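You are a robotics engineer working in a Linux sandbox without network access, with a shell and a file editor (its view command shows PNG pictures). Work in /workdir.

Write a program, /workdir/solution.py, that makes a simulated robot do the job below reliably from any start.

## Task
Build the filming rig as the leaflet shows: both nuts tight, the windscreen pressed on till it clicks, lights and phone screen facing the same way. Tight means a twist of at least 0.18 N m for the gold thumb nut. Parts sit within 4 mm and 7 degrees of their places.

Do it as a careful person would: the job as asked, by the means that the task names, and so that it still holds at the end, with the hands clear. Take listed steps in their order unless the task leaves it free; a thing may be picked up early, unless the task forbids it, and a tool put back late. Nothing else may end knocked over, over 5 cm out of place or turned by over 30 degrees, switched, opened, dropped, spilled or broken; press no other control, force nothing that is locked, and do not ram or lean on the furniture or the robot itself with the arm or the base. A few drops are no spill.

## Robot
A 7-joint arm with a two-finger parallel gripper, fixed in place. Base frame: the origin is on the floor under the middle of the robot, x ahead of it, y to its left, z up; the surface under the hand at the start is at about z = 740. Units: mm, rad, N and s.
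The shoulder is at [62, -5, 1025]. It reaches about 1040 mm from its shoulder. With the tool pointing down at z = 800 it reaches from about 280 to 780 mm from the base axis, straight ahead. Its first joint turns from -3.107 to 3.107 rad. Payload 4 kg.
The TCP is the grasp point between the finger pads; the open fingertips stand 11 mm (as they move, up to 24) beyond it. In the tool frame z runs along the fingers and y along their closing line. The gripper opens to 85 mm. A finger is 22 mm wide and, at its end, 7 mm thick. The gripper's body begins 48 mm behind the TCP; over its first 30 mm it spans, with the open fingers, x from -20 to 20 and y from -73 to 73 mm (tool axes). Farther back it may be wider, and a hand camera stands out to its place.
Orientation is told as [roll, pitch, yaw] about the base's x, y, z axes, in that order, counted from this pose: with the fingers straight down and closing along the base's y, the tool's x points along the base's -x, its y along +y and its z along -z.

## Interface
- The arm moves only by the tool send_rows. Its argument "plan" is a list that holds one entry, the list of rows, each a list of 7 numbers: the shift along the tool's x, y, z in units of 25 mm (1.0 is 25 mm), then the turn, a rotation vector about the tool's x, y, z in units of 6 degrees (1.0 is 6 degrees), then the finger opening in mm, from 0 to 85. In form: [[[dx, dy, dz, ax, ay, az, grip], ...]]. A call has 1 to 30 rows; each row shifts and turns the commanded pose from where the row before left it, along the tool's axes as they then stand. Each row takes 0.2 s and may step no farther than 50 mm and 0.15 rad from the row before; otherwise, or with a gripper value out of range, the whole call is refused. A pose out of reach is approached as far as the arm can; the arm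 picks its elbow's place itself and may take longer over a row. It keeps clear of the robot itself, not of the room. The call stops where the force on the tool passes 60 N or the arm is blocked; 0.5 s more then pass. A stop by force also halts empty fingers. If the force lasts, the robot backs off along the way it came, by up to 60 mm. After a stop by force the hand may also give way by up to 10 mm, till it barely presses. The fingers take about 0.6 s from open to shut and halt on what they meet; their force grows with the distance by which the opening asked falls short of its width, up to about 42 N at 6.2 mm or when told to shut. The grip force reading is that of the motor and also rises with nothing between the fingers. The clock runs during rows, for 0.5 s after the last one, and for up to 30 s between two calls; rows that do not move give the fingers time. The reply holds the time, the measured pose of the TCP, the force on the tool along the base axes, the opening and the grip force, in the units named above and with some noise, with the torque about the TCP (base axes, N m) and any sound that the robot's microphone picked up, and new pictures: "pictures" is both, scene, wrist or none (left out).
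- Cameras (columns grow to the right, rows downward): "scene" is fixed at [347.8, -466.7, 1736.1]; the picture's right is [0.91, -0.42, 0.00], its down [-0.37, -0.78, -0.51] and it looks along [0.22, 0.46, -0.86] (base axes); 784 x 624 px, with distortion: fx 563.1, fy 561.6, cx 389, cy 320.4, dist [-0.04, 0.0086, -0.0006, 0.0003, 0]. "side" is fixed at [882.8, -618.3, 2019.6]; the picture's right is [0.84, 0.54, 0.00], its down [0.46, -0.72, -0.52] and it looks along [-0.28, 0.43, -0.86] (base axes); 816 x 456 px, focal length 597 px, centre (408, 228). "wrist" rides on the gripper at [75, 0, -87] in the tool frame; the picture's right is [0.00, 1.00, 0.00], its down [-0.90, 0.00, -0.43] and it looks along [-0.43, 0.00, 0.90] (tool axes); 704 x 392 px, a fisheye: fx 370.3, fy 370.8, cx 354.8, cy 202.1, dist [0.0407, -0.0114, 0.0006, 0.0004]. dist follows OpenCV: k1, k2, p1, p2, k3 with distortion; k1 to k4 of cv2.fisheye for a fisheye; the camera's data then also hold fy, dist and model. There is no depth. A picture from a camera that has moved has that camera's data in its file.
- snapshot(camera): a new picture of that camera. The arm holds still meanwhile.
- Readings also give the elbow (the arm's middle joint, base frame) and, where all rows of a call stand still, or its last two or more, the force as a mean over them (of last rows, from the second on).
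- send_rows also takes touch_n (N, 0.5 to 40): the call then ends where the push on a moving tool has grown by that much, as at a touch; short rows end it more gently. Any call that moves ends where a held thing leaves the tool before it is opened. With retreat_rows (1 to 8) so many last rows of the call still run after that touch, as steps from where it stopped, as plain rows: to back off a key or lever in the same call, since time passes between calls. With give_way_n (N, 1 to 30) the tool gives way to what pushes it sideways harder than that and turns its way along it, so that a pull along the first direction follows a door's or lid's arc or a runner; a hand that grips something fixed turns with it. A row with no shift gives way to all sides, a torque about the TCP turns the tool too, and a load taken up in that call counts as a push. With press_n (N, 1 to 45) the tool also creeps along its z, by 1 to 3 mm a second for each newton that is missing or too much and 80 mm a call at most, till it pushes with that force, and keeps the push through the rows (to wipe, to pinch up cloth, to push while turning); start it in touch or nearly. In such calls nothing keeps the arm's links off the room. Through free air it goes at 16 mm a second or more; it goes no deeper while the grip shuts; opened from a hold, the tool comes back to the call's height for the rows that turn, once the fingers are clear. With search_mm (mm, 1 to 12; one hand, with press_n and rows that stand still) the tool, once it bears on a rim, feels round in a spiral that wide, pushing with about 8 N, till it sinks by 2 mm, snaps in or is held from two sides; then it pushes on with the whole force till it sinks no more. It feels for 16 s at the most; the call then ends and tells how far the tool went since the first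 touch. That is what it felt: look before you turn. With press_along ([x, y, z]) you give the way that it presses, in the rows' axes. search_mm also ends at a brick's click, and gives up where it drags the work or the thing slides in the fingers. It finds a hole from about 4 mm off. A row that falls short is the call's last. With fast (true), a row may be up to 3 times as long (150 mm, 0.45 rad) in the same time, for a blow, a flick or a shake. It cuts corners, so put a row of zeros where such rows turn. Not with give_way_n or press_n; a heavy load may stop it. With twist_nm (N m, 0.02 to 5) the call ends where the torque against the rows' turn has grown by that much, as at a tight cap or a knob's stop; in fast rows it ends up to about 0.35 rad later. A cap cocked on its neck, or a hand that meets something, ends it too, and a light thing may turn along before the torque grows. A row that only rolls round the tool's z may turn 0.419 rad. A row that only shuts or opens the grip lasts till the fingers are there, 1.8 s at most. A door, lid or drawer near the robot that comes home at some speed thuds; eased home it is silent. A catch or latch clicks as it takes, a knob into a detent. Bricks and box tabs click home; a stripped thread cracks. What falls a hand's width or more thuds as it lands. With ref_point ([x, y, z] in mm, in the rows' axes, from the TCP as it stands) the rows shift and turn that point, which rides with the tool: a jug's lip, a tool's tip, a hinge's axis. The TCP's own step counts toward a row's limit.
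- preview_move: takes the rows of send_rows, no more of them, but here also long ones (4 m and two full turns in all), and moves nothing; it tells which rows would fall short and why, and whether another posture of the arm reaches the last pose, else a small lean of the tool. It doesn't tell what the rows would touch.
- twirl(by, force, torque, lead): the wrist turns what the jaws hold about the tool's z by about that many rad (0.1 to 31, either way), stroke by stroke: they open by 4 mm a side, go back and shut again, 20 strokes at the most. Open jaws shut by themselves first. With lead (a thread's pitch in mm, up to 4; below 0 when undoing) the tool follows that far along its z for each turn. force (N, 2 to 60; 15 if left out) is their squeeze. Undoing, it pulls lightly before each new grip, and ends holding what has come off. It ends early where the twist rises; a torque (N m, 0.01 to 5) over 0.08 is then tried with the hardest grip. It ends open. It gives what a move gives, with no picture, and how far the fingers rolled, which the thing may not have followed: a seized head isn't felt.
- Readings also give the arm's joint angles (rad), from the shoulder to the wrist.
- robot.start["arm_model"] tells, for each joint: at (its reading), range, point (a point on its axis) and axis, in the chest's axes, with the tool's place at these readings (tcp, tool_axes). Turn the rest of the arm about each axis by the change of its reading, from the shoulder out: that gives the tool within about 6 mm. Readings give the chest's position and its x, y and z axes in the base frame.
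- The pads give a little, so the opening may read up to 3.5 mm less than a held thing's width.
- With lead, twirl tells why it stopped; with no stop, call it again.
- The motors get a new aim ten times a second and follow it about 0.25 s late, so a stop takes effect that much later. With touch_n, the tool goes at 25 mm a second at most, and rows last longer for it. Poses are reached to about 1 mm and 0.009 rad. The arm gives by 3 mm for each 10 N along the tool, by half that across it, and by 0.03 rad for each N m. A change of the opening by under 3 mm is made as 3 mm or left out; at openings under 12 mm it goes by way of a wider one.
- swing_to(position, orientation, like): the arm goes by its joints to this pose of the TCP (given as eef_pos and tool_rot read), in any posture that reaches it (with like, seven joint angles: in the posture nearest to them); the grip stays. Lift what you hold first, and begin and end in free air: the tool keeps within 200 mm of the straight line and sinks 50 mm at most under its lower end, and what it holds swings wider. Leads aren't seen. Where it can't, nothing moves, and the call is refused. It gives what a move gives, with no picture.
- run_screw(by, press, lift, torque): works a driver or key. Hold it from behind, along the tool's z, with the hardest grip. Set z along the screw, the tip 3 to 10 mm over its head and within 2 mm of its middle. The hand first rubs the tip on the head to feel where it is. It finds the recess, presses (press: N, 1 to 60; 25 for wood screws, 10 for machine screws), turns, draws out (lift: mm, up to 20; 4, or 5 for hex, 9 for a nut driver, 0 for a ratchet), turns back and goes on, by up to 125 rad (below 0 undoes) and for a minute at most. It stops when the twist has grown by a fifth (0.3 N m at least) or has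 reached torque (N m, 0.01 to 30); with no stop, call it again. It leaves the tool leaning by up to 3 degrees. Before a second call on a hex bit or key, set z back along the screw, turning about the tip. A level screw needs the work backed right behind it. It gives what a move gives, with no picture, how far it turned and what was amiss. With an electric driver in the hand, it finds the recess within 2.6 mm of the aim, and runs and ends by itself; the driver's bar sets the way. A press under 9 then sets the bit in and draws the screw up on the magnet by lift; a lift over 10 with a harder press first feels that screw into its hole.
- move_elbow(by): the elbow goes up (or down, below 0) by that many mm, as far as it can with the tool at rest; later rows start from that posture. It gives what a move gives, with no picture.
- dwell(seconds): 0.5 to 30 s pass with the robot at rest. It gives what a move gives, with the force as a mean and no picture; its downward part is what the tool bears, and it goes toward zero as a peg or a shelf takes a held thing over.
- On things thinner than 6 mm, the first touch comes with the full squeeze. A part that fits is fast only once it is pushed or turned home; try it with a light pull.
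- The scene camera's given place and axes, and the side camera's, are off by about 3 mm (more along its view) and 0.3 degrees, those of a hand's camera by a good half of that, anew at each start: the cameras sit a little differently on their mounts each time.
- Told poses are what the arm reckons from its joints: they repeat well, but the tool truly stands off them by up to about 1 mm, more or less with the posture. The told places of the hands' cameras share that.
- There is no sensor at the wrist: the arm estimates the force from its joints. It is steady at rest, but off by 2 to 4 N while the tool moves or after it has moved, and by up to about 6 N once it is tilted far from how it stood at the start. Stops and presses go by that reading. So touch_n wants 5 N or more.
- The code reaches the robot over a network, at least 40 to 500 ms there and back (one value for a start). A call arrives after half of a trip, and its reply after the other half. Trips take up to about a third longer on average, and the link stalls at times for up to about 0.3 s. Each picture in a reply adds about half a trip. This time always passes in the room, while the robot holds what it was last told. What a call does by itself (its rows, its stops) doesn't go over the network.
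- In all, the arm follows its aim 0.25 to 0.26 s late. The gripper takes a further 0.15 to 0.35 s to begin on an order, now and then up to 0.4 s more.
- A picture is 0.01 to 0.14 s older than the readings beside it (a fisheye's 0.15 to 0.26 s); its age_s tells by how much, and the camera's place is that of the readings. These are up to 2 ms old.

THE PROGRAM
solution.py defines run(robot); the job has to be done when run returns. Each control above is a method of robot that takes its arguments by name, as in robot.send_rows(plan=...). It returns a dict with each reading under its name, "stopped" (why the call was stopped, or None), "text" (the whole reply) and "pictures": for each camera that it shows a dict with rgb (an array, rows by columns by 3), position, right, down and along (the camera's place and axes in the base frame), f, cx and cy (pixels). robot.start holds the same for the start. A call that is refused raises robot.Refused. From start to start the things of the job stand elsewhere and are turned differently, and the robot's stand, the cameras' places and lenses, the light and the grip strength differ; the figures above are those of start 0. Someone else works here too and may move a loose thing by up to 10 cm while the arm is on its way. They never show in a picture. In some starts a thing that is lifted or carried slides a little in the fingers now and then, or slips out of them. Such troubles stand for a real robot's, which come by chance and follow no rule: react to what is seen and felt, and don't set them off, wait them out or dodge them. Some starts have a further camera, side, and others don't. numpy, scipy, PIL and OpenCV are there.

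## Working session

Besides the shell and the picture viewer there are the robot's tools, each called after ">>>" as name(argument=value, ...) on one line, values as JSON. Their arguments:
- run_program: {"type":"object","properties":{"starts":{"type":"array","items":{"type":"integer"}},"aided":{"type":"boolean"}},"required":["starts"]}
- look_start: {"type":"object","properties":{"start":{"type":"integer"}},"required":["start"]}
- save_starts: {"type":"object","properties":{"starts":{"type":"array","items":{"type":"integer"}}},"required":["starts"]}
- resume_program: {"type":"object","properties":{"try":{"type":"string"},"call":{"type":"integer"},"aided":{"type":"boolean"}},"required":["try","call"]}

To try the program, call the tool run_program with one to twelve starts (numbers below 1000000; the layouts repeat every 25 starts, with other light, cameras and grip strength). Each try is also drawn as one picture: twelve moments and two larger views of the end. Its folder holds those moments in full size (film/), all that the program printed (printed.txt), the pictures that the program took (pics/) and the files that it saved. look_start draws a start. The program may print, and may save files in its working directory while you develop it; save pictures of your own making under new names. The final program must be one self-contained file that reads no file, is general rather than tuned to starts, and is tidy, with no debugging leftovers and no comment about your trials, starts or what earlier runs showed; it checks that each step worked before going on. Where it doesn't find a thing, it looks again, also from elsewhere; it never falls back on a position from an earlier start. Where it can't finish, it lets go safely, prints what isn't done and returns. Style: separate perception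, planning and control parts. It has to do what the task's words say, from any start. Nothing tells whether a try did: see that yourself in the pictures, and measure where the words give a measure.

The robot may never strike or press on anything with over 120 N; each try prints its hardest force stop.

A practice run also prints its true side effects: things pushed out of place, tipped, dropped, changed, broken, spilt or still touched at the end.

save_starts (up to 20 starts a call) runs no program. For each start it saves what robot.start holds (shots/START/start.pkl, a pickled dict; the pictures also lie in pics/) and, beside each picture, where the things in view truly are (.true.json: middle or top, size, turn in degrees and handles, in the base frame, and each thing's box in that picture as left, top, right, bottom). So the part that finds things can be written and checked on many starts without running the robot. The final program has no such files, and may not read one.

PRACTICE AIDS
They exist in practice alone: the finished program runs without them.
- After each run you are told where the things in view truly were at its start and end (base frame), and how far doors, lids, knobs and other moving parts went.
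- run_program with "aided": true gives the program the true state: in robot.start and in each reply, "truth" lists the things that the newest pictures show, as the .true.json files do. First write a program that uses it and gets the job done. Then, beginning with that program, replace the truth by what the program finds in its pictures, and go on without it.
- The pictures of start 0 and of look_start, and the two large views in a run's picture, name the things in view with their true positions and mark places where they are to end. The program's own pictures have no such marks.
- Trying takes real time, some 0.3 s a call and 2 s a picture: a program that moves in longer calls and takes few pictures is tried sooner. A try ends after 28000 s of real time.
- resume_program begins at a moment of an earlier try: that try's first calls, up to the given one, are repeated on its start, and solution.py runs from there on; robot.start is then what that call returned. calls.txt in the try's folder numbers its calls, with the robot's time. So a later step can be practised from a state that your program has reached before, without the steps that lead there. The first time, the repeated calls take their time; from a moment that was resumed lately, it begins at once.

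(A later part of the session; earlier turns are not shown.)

```bash
cd /workdir; cat runs/008_start2/printed.txt | grep -v "^chest\|^elbow\|^joint"
```

```text
at [-0.68  0.14 -0.4 ] [0.  0.  1.3] [1.3, -0.3, -0.6] [-0.09, 0.16, -0.03] 85.3 0.1 None 9.6
still [-0.78  0.14 -0.2 ] [ 0.1 -1.   1.3] [1.4, -0.2, -0.6] [-0.14, 0.13, -0.03] 85.3 0.1 None 11.1
(0.5, 0, 0) [-1.28  0.14 -0.2 ] [ 0.1 -1.   1.3] [1.5, -0.2, -0.5] [-0.13, 0.15, -0.04] 85.3 0.1 None 12.3
(0.5, 0, 0) [-0.48 -0.06 -0.2 ] [ 0.1 -1.   1.3] [1.4, 0.4, -0.1] [-0.12, 0.2, -0.02] 85.3 0.0 None 13.5
(-0.5, 0, 0) [ 0.02 -0.06 -0.2 ] [ 0.1 -1.   1.3] [1.3, 0.5, 0.0] [-0.13, 0.2, 0.01] 85.3 0.0 None 14.6
(-0.5, 0, 0) [-0.98  0.44 -0.1 ] [ 0.1 -1.   1.3] [0.4, 0.7, -0.9] [-0.18, -0.01, -0.07] 85.3 0.1 None 15.7
(0, 0.3, 0) [-0.88  0.14 -0.1 ] [ 0.1 -1.   1.3] [0.4, 0.8, -0.9] [-0.21, 0.0, -0.06] 85.3 0.0 None 16.8
(0, 0.3, 0) [-0.88 -0.16 -0.1 ] [ 0.1 -1.   1.3] [0.4, 0.7, -1.0] [-0.17, -0.01, -0.06] 85.3 0.2 None 18.0
(0, -0.3, 0) [-0.98  0.14 -0.1 ] [ 0.1 -1.   1.3] [0.4, 0.8, -0.9] [-0.21, -0.01, -0.07] 85.3 0.1 None 19.1
(0, -0.3, 0) [-0.88  0.44 -0.1 ] [ 0.1 -1.   1.3] [0.5, 0.7, -0.9] [-0.22, -0.01, -0.07] 85.3 0.0 None 20.3
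(0, 0, -5) [-0.78  0.14 -0.3 ] [0.  0.  1.3] [-0.5, 0.0, -0.2] [-0.09, -0.03, 0.08] 85.3 0.0 None 22.1
(0, 0, -5) [-0.88 -0.06 -0.3 ] [0.  0.  1.3] [-0.3, 0.6, 0.3] [-0.08, -0.08, 0.02] 85.3 0.0 None 24.2
(0, 0, 5) [-1.18  0.24 -0.1 ] [ 0.1 -1.   1.3] [-0.2, -0.4, -0.7] [0.05, -0.04, -0.09] 85.3 0.1 None 26.3
(0, 0, -5) [-1.08  0.14 -0.4 ] [0.  0.  1.3] [0.6, -0.3, 0.5] [0.01, 0.07, 0.0] 85.3 0.0 None 28.1
(10, 0, 0) [-1.18  0.14  0.  ] [ 0.1 -1.   1.3] [1.5, 0.7, -0.2] [-0.13, 0.18, 0.05] 85.3 0.1 None 29.4
(0, 0, -5) [-0.98  0.04 -0.1 ] [0.  0.  1.3] [0.7, 0.2, -0.3] [-0.13, 0.06, 0.05] 85.3 0.0 None 31.4
(0, 10, 0) [-0.48  0.44 -0.2 ] [0.  0.  1.3] [0.1, 0.7, -0.9] [-0.21, -0.1, -0.11] 85.3 0.1 None 32.7
(0, 0, -5) [-0.48  0.24  0.1 ] [ 0.1 -1.   1.3] [-0.1, -0.2, -0.1] [0.08, -0.09, -0.04] 85.3 0.0 None 34.6
(-10, -10, 0) [-0.48  0.54  0.2 ] [ 0.1 -1.   1.3] [1.0, 0.5, -0.9] [-0.12, 0.04, -0.11] 85.3 0.1 None 35.9
(0, 0, -5) [-0.18  0.44  0.3 ] [ 0.1 -1.   1.3] [0.8, -0.1, 0.3] [0.0, 0.08, -0.04] 85.3 0.0 None 37.8
down [-0.88  0.14 -0.2 ] [ 0.1 -1.   1.3] [0.0, 0.1, -0.5] [-0.1, -0.04, 0.16] 31.7 0.0 None 41.8
grip [-0.48  0.04 -0.1 ] [ 0.1 -1.   1.3] [0.4, -0.8, -0.7] [0.18, -0.01, 0.15] 20.0 43.0 None 43.7
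up [-0.48  0.04 -2.1 ] [ 0.1 -1.   1.3] [1.2, -0.1, -6.2] [0.05, -0.03, 0.25] 20.0 44.1 None 45.5
up [-0.68 -0.06 -4.1 ] [ 0.1 -1.  -0.7] [0.9, 0.5, -12.5] [-0.22, -0.1, -0.03] 20.0 43.5 None 47.6
up [-0.58  0.34 -5.2 ] [-4.9 -1.6 -0.7] [0.9, 0.9, -14.6] [-0.19, -0.02, 0.01] 20.0 43.7 None 49.5
up [-0.88  0.84 -5.6 ] [-8.9 -1.  -0.7] [0.4, 1.7, -16.0] [-0.33, -0.19, -0.05] 20.0 43.3 None 51.5
side [-0.08 -0.96 -3.7 ] [-5.  -0.5 -9.7] [2.7, -2.2, -13.7] [-0.12, 0.12, -0.34] 20.0 44.3 None 55.4
time: 55.4
eef_pos: [513.1, 73.0, 813.3]
tool_rot: [0.005, 0.0, -3.037]
ft_force: [2.7, -2.2, -13.7]
mean force: [2.86, -2.19, -13.82]
ft_torque: [-0.12, 0.12, -0.34]
grip_width: 20.0
grip_force: 44.3
touch [-0.38 -1.56 -6.3 ] [ 0.6 -5.  -7.7] [0.4, -3.1, -3.6] [0.07, 0.18, -0.1] 20.0 44.1 stopped in row 30: the force on the tool changed by as much as was asked; the commanded pose now lies on the row's line, as far along as the tool got 62.2
time: 62.2
eef_pos: [512.8, 72.4, 810.7]
tool_rot: [0.0, 0.005, -3.035]
ft_force: [0.4, -3.1, -3.6]
ft_torque: [0.07, 0.18, -0.1]
grip_width: 20.0
grip_force: 44.1
stopped in row 30: the force on the tool changed by as much as was asked; the commanded pose now lies on the row's line, as far along as the tool got
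still [-0.38 -1.56 -6.3 ] [-1.4 -5.2 -7.7] [1.3, -4.0, -4.0] [-0.01, 0.04, 0.0] 20.0 43.5 None 63.8
open [-0.38 -1.56 -6.2 ] [-1.4 -5.2 -7.7] [0.5, -0.6, -0.6] [0.17, 0.02, 0.04] 32.5 0.1 None 66.5
```

```bash
cd /workdir; ls -la . src dev runs tmp | head -150
```

```text
.:
total 48
drwxr-xr-x  9 agent agent 4096 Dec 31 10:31 .
drwxr-xr-x 22 root  root  4096 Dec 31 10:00 ..
drwxr-xr-x  2 agent agent 4096 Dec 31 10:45 dev
drwxr-xr-x  2 agent agent 4096 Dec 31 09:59 pics
drwxr-xr-x  9 agent agent 4096 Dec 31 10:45 runs
drwxr-xr-x 27 agent agent 4096 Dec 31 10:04 shots
-rw-r--r--  1 agent agent 6950 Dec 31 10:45 solution.py
drwxr-xr-x  2 agent agent 4096 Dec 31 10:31 src
drwxr-xr-x  3 agent agent 4096 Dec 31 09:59 start0
drwxr-xr-x  2 agent agent 4096 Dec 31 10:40 tmp

dev:
total 60
drwxr-xr-x 2 agent agent 4096 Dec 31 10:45 .
drwxr-xr-x 9 agent agent 4096 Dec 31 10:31 ..
-rw-r--r-- 1 agent agent 2921 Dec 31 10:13 base.py
-rw-r--r-- 1 agent agent  527 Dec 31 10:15 crop.py
-rw-r--r-- 1 agent agent  731 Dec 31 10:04 e1.py
-rw-r--r-- 1 agent agent 1089 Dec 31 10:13 e2.py
-rw-r--r-- 1 agent agent 1697 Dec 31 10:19 e3.py
-rw-r--r-- 1 agent agent  888 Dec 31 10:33 e4.py
-rw-r--r-- 1 agent agent  874 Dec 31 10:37 e5.py
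-rw-r--r-- 1 agent agent 1972 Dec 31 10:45 e6.py
-rw-r--r-- 1 agent agent 2057 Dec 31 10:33 kin.py
-rw-r--r-- 1 agent agent 5132 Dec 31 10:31 lib.py
-rw-r--r-- 1 agent agent 4095 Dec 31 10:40 models.py
-rw-r--r-- 1 agent agent  971 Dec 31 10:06 mont.py

runs:
total 36
drwxr-xr-x 9 agent agent 4096 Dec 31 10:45 .
drwxr-xr-x 9 agent agent 4096 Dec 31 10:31 ..
drwxr-xr-x 4 agent agent 4096 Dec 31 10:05 003_start5
drwxr-xr-x 4 agent agent 4096 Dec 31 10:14 004_start2
drwxr-xr-x 4 agent agent 4096 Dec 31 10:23 005_start2
drwxr-xr-x 4 agent agent 4096 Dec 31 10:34 006_start9
drwxr-xr-x 4 agent agent 4096 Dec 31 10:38 007_start23
drwxr-xr-x 4 agent agent 4096 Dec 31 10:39 007_start3
drwxr-xr-x 4 agent agent 4096 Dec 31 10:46 008_start2

src:
total 40
drwxr-xr-x 2 agent agent  4096 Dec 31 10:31 .
drwxr-xr-x 9 agent agent  4096 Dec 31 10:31 ..
-rw-r--r-- 1 agent agent   192 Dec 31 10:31 00_head.py
-rw-r--r-- 1 agent agent 12040 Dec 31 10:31 10_geometry.py
-rw-r--r-- 1 agent agent    19 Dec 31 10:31 20_parts.py
-rw-r--r-- 1 agent agent  9978 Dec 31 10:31 30_camera.py

tmp:
total 1264
drwxr-xr-x 2 agent agent    4096 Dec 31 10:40 .
drwxr-xr-x 9 agent agent    4096 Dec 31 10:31 ..
-rw-r--r-- 1 agent agent     827 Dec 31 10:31 b1.py
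-rw-r--r-- 1 agent agent    1178 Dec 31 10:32 b2.py
-rw-r--r-- 1 agent agent    1803 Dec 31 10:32 b3.py
-rw-r--r-- 1 agent agent     621 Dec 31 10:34 b4.py
-rw-r--r-- 1 agent agent    2721 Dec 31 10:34 b5.py
-rw-r--r-- 1 agent agent     294 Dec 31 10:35 b6.py
-rw-r--r-- 1 agent agent     349 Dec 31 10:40 b7.py
-rw-r--r-- 1 agent agent    1690 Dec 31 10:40 b8.py
-rw-r--r-- 1 agent agent     876 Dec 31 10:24 he.py
-rw-r--r-- 1 agent agent 1173615 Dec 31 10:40 m.png
-rw-r--r-- 1 agent agent     792 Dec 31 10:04 tab.py
-rw-r--r-- 1 agent agent     825 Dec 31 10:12 tab2.py
-rw-r--r-- 1 agent agent   62440 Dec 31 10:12 truth0.pkl
```

```bash
cd /workdir; cat src/00_head.py src/10_geometry.py src/20_parts.py src/30_camera.py
```

```text
"""Builds the filming rig of the leaflet."""
import itertools
import math
from dataclasses import dataclass, field

import cv2
import numpy as np
from scipy.spatial.transform import Rotation

# =====================================================================================
# Geometry: poses (4 x 4 matrices, mm) and solid shapes
# =====================================================================================

X, Y, Z = np.eye(3)
DEG = math.pi / 180


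def norm(v):
    return np.sqrt((np.asarray(v, float) ** 2).sum(-1))


def unit(v):
    v = np.asarray(v, float)
    return v / np.maximum(norm(v), 1e-12)[..., None]


def turn(rotvec):
    return cv2.Rodrigues(np.asarray(rotvec, float))[0]


def rotvec_of(rot):
    return Rotation.from_matrix(rot).as_rotvec()


def pose(pos=(0, 0, 0), rot=None):
    out = np.eye(4)
    out[:3, 3] = pos
    if rot is not None:
        out[:3, :3] = rot
    return out


def inv(frame):
    return pose(-frame[:3, :3].T @ frame[:3, 3], frame[:3, :3].T)


def apply(frame, points):
    return np.asarray(points, float) @ frame[:3, :3].T + frame[:3, 3]


def shifted(frame, by):
    return pose(frame[:3, 3] + by, frame[:3, :3])


def turned_about(frame, rotvec, pivot):
    rot = turn(rotvec)
    return pose(pivot - rot @ pivot, rot) @ frame


def swing_between(a, b):
    """The shortest rotation vector that takes direction a to direction b."""
    axis = np.cross(a, b)
    if norm(axis) < 1e-9:
        axis = 1e-12 * np.cross(a, X if abs(a[0]) < 0.9 else Y)
    return axis / norm(axis) * math.atan2(norm(axis), np.dot(a, b))


def angle_between(a, b):
    return math.acos(np.clip((np.trace(a[:3, :3].T @ b[:3, :3]) - 1) / 2, -1, 1))


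def heading(angle):
    return np.array([math.cos(angle), math.sin(angle), 0.0])


def spread(lo, hi, step):
    """The middles of equal cells, about `step` long, that fill lo..hi."""
    count = max(1, int((hi - lo) / step + 0.687))
    return lo + (np.arange(count) + 0.5) * (hi - lo) / count


def outline(half_x, half_y, corner, step):
    """Points on a rounded rectangle in the xy plane, with their outward normals."""
    points, normals = [], []
    for quarter in range(4):
        out, along = heading(quarter * math.pi / 2), heading((quarter + 1) * math.pi / 2)
        far, wide = (half_x, half_y) if quarter % 2 == 0 else (half_y, half_x)
        if wide - corner > 0.4:
            for s in spread(corner - wide, wide - corner, step):
                points.append(out * far + along * s)
                normals.append(out)
        if corner > 0.9:
            hub = out * (far - corner) + along * (wide - corner)
            for a in spread(0, math.pi / 2, min(step / corner, 0.6)):
                normals.append(out * math.cos(a) + along * math.sin(a))
                points.append(hub + corner * normals[-1])
    return np.array(points), np.array(normals)


AXIS_FRAMES = {'z': np.eye(3), 'y': np.array([X, -Z, Y]).T, 'x': np.array([Y, Z, X]).T}
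SLABS = np.array([X, Y, Z, unit(X + Y), unit(X - Y)])


class Solids:
    """A set of prisms with rounded rectangular sections."""

    def __init__(self, centre=(), rot=(), half=(), corner=()):
        self.centre = np.asarray(centre, float).reshape(-1, 3)
        self.rot = np.asarray(rot, float).reshape(-1, 3, 3)
        self.half = np.asarray(half, float).reshape(-1, 3)
        self.corner = np.asarray(corner, float).reshape(-1)

    def __len__(self):
        return len(self.corner)

    def __getitem__(self, which):
        return Solids(self.centre[which], self.rot[which], self.half[which], self.corner[which])

    @staticmethod
    def union(sets):
        sets = [Solids(), *sets]
        return Solids(*(np.concatenate([getattr(s, k) for s in sets]) for k in ('centre', 'rot', 'half', 'corner')))

    def moved(self, frame):
        return Solids(apply(frame, self.centre), frame[:3, :3] @ self.rot, self.half, self.corner)

    def local(self, points):
        flat = points @ self.rot.transpose(1, 0, 2).reshape(3, -1)
        return flat.reshape(len(points), len(self), 3) - np.einsum('mi,mij->mj', self.centre, self.rot)

    def distances(self, points):
        """Signed distance of each point (rows) from each prism (columns)."""
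        q = np.abs(self.local(points)) - self.half
        a, b = q[..., 0] + self.corner, q[..., 1] + self.corner
        flat = np.hypot(np.maximum(a, 0), np.maximum(b, 0)) + np.minimum(np.maximum(a, b), 0) - self.corner
        return np.hypot(np.maximum(flat, 0), np.maximum(q[..., 2], 0)) + np.minimum(np.maximum(flat, q[..., 2]), 0)

    def near(self, point, radius):
        return self[self.distances(np.asarray(point, float)[None])[0] < radius]

    def crossed(self, eye, points):
        """Whether the line from the eye to each point (rows) passes through each prism (columns)."""
        diagonal = (self.half[:, 0] + self.half[:, 1] - 2 * self.corner) / math.sqrt(2) + self.corner
        limit = np.column_stack([self.half, diagonal, diagonal]).astype(np.float32)
        start = (self.local(eye[None]) @ SLABS.T).astype(np.float32)
        way = (self.local(points) @ SLABS.T).astype(np.float32) - start
        way[np.abs(way) < 1e-6] = 1e-6
        middle, reach = -start / way, limit / np.abs(way)
        return np.maximum((middle - reach).max(2), 0) < np.minimum((middle + reach).min(2), 1)


class Shape:
    """A rigid thing: prisms for collisions and shadowing, and the lines that a camera sees on it."""

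    def __init__(self, step):
        self.step = step
        self.solids = Solids()
        self.colours = []
        self.lines = np.zeros((0, 12))     # point, two face normals, bevel, weight, prism
        self.barrels = np.zeros((0, 9))    # point on the axis, axis, radius, weight, prism

    def prism(self, centre, size, axis='z', corner=0.0, bevel=0.0, colour=None, weight=1.0, rot=None):
        """Adds a prism; `size` is along the shape's axes, or along those of `rot`."""
        half = np.abs(AXIS_FRAMES[axis].T @ np.asarray(size, float)) / 2
        frame = pose(centre, AXIS_FRAMES[axis] if rot is None else rot @ AXIS_FRAMES[axis])
        index = len(self.solids)
        self.solids = Solids.union([self.solids, Solids(centre, frame[:3, :3], half, corner)])
        self.colours.append(colour)
        if not weight:
            return self
        points, normals = outline(half[0], half[1], corner, self.step)
        for side in (1, -1):
            self._lines(frame, points + side * half[2] * Z, normals, side * Z, bevel, weight, index)
        along = spread(bevel - half[2], half[2] - bevel, self.step)[:, None] * Z
        if corner >= half[:2].max() - 1e-6:
            self._barrels(frame, along, corner, weight, index)
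        else:
            for sx, sy in itertools.product((1, -1), repeat=2):
                self._lines(frame, along + half * (sx, sy, 0), sx * X, sy * Y, max(corner, bevel), weight, index)
        return self

    def box(self, xs, ys, zs, **style):
        """A prism between the given limits; a single number stands for a width about zero."""
        spans = np.array([(-s / 2, s / 2) if np.isscalar(s) else s for s in (xs, ys, zs)], float)
        return self.prism(spans.mean(1), np.abs(spans[:, 1] - spans[:, 0]), **style)

    def rod(self, diameter, zs, x=0.0, y=0.0, **style):
        size = (diameter, diameter, zs[1] - zs[0])
        return self.prism((x, y, (zs[0] + zs[1]) / 2), size, corner=diameter / 2, **style)

    def mouth(self, centre, width, corner=0.0, facing=Z, depth=None, bevel=0.0, weight=1.0):
        """The rim of a hole in a face."""
        points, normals = outline(width / 2, (depth or width) / 2, corner, min(self.step, width / 4))
        self._lines(pose(centre, turn(swing_between(Z, facing))), points, -normals, Z, bevel, weight, -1)
        return self

    def hoop(self, centre, outer, inner, thickness, bevel, colour):
        """A ring about the y axis."""
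        frame, middle = pose(centre, AXIS_FRAMES['y']), (outer + inner) / 4
        for a in spread(0, 2 * math.pi, math.pi / 8):
            rot = turn(a * Y)
            size = ((outer - inner) / 2 - 3, thickness - 1, 0.42 * middle)
            self.prism(centre + rot @ X * (middle - 0.3), size, corner=2, colour=colour, weight=0, rot=rot)
        for (radius, out), side in itertools.product(((outer / 2, 1), (inner / 2, -1)), (1, -1)):
            points, normals = outline(radius, radius, radius, self.step)
            self._lines(frame, points + side * thickness / 2 * Z, out * normals, side * Z, bevel, 1, -1)
        return self

    def _lines(self, frame, points, first, second, bevel, weight, index):
        normals = [np.broadcast_to(n @ frame[:3, :3].T, points.shape) for n in (first, second)]
        rest = np.tile((bevel, weight, index), (len(points), 1))
        self.lines = np.vstack([self.lines, np.hstack([apply(frame, points), *normals, rest])])

    def _barrels(self, frame, points, radius, weight, index):
        rest = np.tile((*frame[:3, 2], radius, weight, index), (len(points), 1))
        self.barrels = np.vstack([self.barrels, np.hstack([apply(frame, points), rest])])

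    def all_contours(self, eye):
        """Each line sample as seen from the eye: point, direction, outward normal, weight (0: averted), prism."""
        point, first, second = self.lines[:, 0:3], self.lines[:, 3:6], self.lines[:, 6:9]
        bevel, weight, prism = self.lines[:, 9:].T
        hub = point - bevel[:, None] * (first + second)
        sight = unit(eye - point)
        a, b = (sight * first).sum(1), (sight * second).sum(1)
        crease = (a > 0) & (b > 0)
        out = unit(np.where(crease[:, None], first + second, first * np.abs(b)[:, None] + second * np.abs(a)[:, None]))
        weight = weight * ((a > 0) | (b > 0)) * np.where(crease, np.clip(1 - bevel / 2.5, 0, 1), 1)
        axis, radius = self.barrels[:, 3:6], self.barrels[:, 6:7]
        sight = eye - self.barrels[:, :3]
        sight = sight - (sight * axis).sum(1)[:, None] * axis
        lean = np.minimum(radius / np.maximum(norm(sight), 1e-6)[:, None], 1)
        across = np.cross(axis, unit(sight)) * np.sqrt(1 - lean ** 2)
        flanks = [unit(sight) * lean + side * across for side in (1, -1)]
        flank_weight = self.barrels[:, 7] * (lean[:, 0] < 0.6)
        return (np.vstack([hub + bevel[:, None] * out] + [self.barrels[:, :3] + radius * f for f in flanks]),
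                np.vstack([np.cross(first, second), axis, axis]), np.vstack([out] + flanks),
                np.concatenate([weight, flank_weight, flank_weight]),
                np.concatenate([prism, self.barrels[:, 8], self.barrels[:, 8]]).astype(int))

    def contours(self, eye):
        """The line samples that the eye sees: points, directions, outward normals, weights and their numbers."""
        point, along, out, weight, prism = self.all_contours(eye)
        keep = np.flatnonzero(weight > 0)
        hit = self.solids.crossed(eye, point[keep] + 0.35 * out[keep])
        keep = keep[~(hit & (np.arange(len(self.solids)) != prism[keep, None])).any(1)]
        return point[keep], along[keep], out[keep], weight[keep], keep

    def skin(self, step):
        """Points all over the outer surface, with normals and the prism that each lies on."""
        found = []
        for i, (centre, rot, half, corner) in enumerate(
                zip(self.solids.centre, self.solids.rot, self.solids.half, self.solids.corner)):
            rim, normals = outline(half[0], half[1], corner, step)
            levels = np.linspace(-half[2], half[2], 2 + int(2 * half[2] / step))
            lid = np.array([(x, y, 0) for x in spread(-half[0], half[0], step) for y in spread(-half[1], half[1], step)])
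            lid = lid[norm(np.maximum(np.abs(lid[:, :2]) - half[:2] + corner, 0)) <= corner]
            patches = [(rim + z * Z, normals) for z in levels]
            patches += [(lid + s * half[2] * Z, np.tile(s * Z, (len(lid), 1))) for s in (1, -1)]
            found += [np.column_stack([p @ rot.T + centre, n @ rot.T, np.full(len(p), i)]) for p, n in patches]
        found = np.vstack(found)
        found = found[self.solids.distances(found[:, :3] + 0.3 * found[:, 3:6]).min(1) > 0]
        return found[:, :3], found[:, 3:6], found[:, 6].astype(int)


PIXEL_MIDDLE = 0.5
# =====================================================================================
# Perception: pictures, and fitting the shapes' lines to their edges
# =====================================================================================

class View:
    """One picture with its camera; a picture of the hand camera also knows where the hand stood."""

    def __init__(self, picture, tool=None, opening=None):
        self.rgb = np.ascontiguousarray(picture['rgb'], np.uint8)
        u, _, vt = np.linalg.svd(np.array([picture[k] for k in ('right', 'down', 'along')], float).T)
        self.told = pose(picture['position'], u @ vt)
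        self.frame = self.told
        self.focal = np.array([picture['f'], picture.get('fy', picture['f'])], float)
        self.middle = np.array([picture['cx'], picture['cy']], float) - PIXEL_MIDDLE
        self.dist = np.array(picture.get('dist', np.zeros(5)), float)
        self.fisheye = picture.get('model') == 'fisheye'
        self.size = np.array(self.rgb.shape[1::-1])
        self.tool, self.opening = tool, opening
        self.cache = {}

    @property
    def eye(self):
        return self.frame[:3, 3]

    def project(self, points):
        q = (np.asarray(points, float) - self.eye) @ self.frame[:3, :3]
        k = self.dist
        if self.fisheye:
            radius = np.maximum(np.hypot(q[..., 0], q[..., 1]), 1e-9)
            angle = np.minimum(np.arctan2(radius, q[..., 2]), 1.5)
            s = angle ** 2
            flat = q[..., :2] * (angle * (1 + s * (k[0] + s * (k[1] + s * (k[2] + s * k[3])))) / radius)[..., None]
        else:
            flat = np.clip(q[..., :2] / np.maximum(q[..., 2:], 1e-3), -2, 2)
            x, y = flat[..., 0], flat[..., 1]
            s = x * x + y * y
            gain = 1 + s * (k[0] + s * (k[1] + s * k[4]))
            flat = np.stack([x * gain + 2 * k[2] * x * y + k[3] * (s + 2 * x * x),
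                             y * gain + k[2] * (s + 2 * y * y) + 2 * k[3] * x * y], -1)
        return flat * self.focal + self.middle

    def rays(self, pixels):
        flat = ((np.asarray(pixels, float) - self.middle) / self.focal).reshape(-1, 1, 2)
        undistort = cv2.fisheye.undistortPoints if self.fisheye else cv2.undistortPoints
        flat = undistort(flat, np.eye(3), self.dist).reshape(-1, 2)
        return unit(np.column_stack([flat, np.ones(len(flat))])) @ self.frame[:3, :3].T

    def on_level(self, pixels, z):
        rays = self.rays(pixels)
        return self.eye + rays * ((z - self.eye[2]) / np.minimum(rays[:, 2:], -1e-3))

    def inside(self, pixels, border=3):
        return ((pixels >= border) & (pixels <= self.size - 1 - border)).all(-1)

    def flow(self, points):
        """The points' pixels, and the pixels' derivatives (n x 2 x 3) by the points."""
        pixels = self.project(points[:, None] + np.vstack([np.zeros(3), 0.01 * np.eye(3)]))
        return pixels[:, 0], (pixels[:, 1:] - pixels[:, :1]).transpose(0, 2, 1) / 0.01

    def shows(self, points, others=None):
        """Which points are in the picture and hidden neither by the hand nor by the other solids."""
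        pixels = self.project(points)
        seen = self.inside(pixels)
        if self.tool is not None:
            seen &= lookup(self.hand_mask(), pixels) == 0
        if others is not None and len(others) and seen.any():
            seen[seen] = ~others.crossed(self.eye, points[seen]).any(1)
        return seen

    def silhouette(self, solids, grow=0):
        mask = np.zeros(self.rgb.shape[:2], np.uint8)
        signs = np.array(list(itertools.product((-1, 0, 1), repeat=3)))
        for centre, rot, half, corner in zip(solids.centre, solids.rot, solids.half, solids.corner):
            cut = 0.6 * corner
            points = np.vstack([signs * (half - cut * X), signs * (half - cut * Y)]) @ rot.T + centre
            points = points[(points - self.eye) @ self.frame[:3, 2] > 5]
            if len(points) > 2:
                cv2.fillConvexPoly(mask, cv2.convexHull(np.rint(self.project(points)).astype(np.int32)), 1)
        return cv2.dilate(mask, disc(grow)) if grow else mask

    def hand_mask(self):
        if 'hand' not in self.cache:
            self.cache['hand'] = self.silhouette(finger_shape(self.opening).solids.moved(self.tool), 5)
        return self.cache['hand']

    def tones(self):
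        """Lightness and two colour differences, lightly smoothed."""
        if 'tones' not in self.cache:
            r, g, b = cv2.GaussianBlur(self.rgb.astype(np.float32), (0, 0), 0.6).transpose(2, 0, 1)
            self.cache['tones'] = np.dstack([(r + 2 * g + b) / 4, 0.6 * (r - g), 0.6 * ((r + g) / 2 - b)])
        return self.cache['tones']

    def edges_across(self, pixels, normals, reach):
        """Strength of the edges on a line through each pixel; gives the offsets and a row of strengths each."""
        offsets = np.arange(-reach - 1.5, reach + 1.6, 0.5)
        along = normals[:, ::-1] * (1, -1)
        grid = (pixels[:, None, None] + normals[:, None, None] * offsets[:, None]
                + along[:, None, None] * np.array([-2.0, -1, 0, 1, 2])[:, None, None]).astype(np.float32)
        tones = cv2.remap(self.tones(), grid.reshape(len(pixels), -1, 2), None, cv2.INTER_LINEAR,
                          borderMode=cv2.BORDER_REPLICATE).reshape(len(pixels), 5, -1, 3).mean(1)
        return offsets[2:-2], norm(tones[:, 4:] + tones[:, 3:-1] - tones[:, 1:-3] - tones[:, :-4]) / 3


def disc(radius):
    return cv2.getStructuringElement(cv2.MORPH_ELLIPSE, (2 * radius + 1, 2 * radius + 1))


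def lookup(image, pixels):
    index = np.rint(pixels).astype(int)
    return image[np.clip(index[..., 1], 0, image.shape[0] - 1), np.clip(index[..., 0], 0, image.shape[1] - 1)]


@dataclass
class Matches:
    """Line samples of a shape, paired with the picture's edges."""
    points: np.ndarray     # in the base frame
    slope: np.ndarray      # pixels across the line for each mm that the point moves
    gap: np.ndarray        # pixels from the line to the edge
    weight: np.ndarray     # of the line
    trust: np.ndarray      # 0..1, of the edge
    number: np.ndarray


def match_edges(view, shape, frame, reach, others=None, own_hand=False):
    """Looks up to `reach` pixels to both sides of each visible line for its edge."""
    points, along, _, weight, number = shape.contours(apply(inv(frame), view.eye))
    points, along = apply(frame, points), along @ frame[:3, :3].T
    keep = view.inside(view.project(points)) if own_hand else view.shows(points, others)
    keep &= norm(np.cross(unit(points - view.eye), along)) > 0.25
    if keep.sum() < 4:
        return None
    points, along, weight, number = points[keep], along[keep], weight[keep], number[keep]
    pixels, flow = view.flow(points)
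    run = np.einsum('nij,nj->ni', flow, along)
    normals = unit(run[:, ::-1] * (-1, 1))
    offsets, strength = view.edges_across(pixels, normals, reach)
    before, here, after = strength[:, :-2], strength[:, 1:-1], strength[:, 2:]
    trust = np.clip((here - 1.5) / 4, 0, 1) * (here >= before) * (here > after)
    best = (trust * here ** 0.3 * np.exp(-1.5 * (offsets[1:-1] / reach) ** 2)).argmax(1)
    rows = np.arange(len(best))
    before, here, after = before[rows, best], here[rows, best], after[rows, best]
    gap = offsets[1:-1][best] + np.clip(0.25 * (after - before) / np.maximum(2 * here - before - after, 1e-6), -0.5, 0.5)
    weight = weight * np.minimum(norm(run) * shape.step / 4, 1)
    return Matches(points, np.einsum('ni,nij->nj', normals, flow), gap, weight, trust[rows, best], number)


def twist_columns(matches, pivot):
    return np.hstack([matches.slope, np.cross(matches.points - pivot, matches.slope)])


def twisted(frame, twist, pivot):
    return shifted(turned_about(frame, twist[3:], pivot), twist[:3])


def robust_step(columns, gap, weight, scale, stiffness, strain):
    """Least squares that discounts outliers, with springs (stiffness) that are already strained."""
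    step = np.zeros(columns.shape[1])
    for softness in (2, 1.4, 1, 1):
        w = weight / (1 + ((gap - columns @ step) / (scale * softness)) ** 2) ** 2
        normal = columns.T @ (columns * w[:, None]) + stiffness
        step = np.linalg.solve(normal, columns.T @ (w * gap) - stiffness @ strain)
    return step, normal


def springs(shift, angle, rot=np.eye(3)):
    """Stiffness for a pose that may be off by these mm and radians along the axes of rot."""
    out = np.zeros((6, 6))
    out[:3, :3] = rot @ np.diag(np.broadcast_to(shift, 3) ** -2.0) @ rot.T
    out[3:, 3:] = rot @ np.diag(np.broadcast_to(angle, 3) ** -2.0) @ rot.T
    return out


@dataclass
class Fit:
    frame: np.ndarray
    score: float = 0.0      # share of the visible lines that lie on edges
    amount: float = 0.0     # how much line was visible
    normal: np.ndarray = None


def fit_pose(shape, frame, views, stiffness, reaches=(6, 4, 2.5, 2), others=None, anchor=None):
    """Moves a shape until its lines lie on the edges of the views; springs tie it to the anchor pose."""
    middle = shape.solids.centre.mean(0)
    anchor = frame if anchor is None else anchor
    fit = Fit(frame)
    for reach in reaches:
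        found = [m for m in (match_edges(v, shape, frame, reach, others) for v in views) if m]
        if not found:
            return Fit(frame)
        pivot = apply(frame, middle)
        columns = np.vstack([twist_columns(m, pivot) for m in found])
        gap, weight, trust = (np.concatenate([getattr(m, k) for m in found]) for k in ('gap', 'weight', 'trust'))
        strain = np.concatenate([pivot - apply(anchor, middle), rotvec_of(frame[:3, :3] @ anchor[:3, :3].T)])
        step, normal = robust_step(columns, gap, weight * trust, 0.4 * reach, stiffness, strain)
        frame = twisted(frame, step, pivot)
        hits = trust * np.exp(-0.5 * ((gap - columns @ step) / 0.8) ** 2)
        fit = Fit(frame, (weight * hits).sum() / weight.sum(), weight.sum(), normal)
    return fit
```

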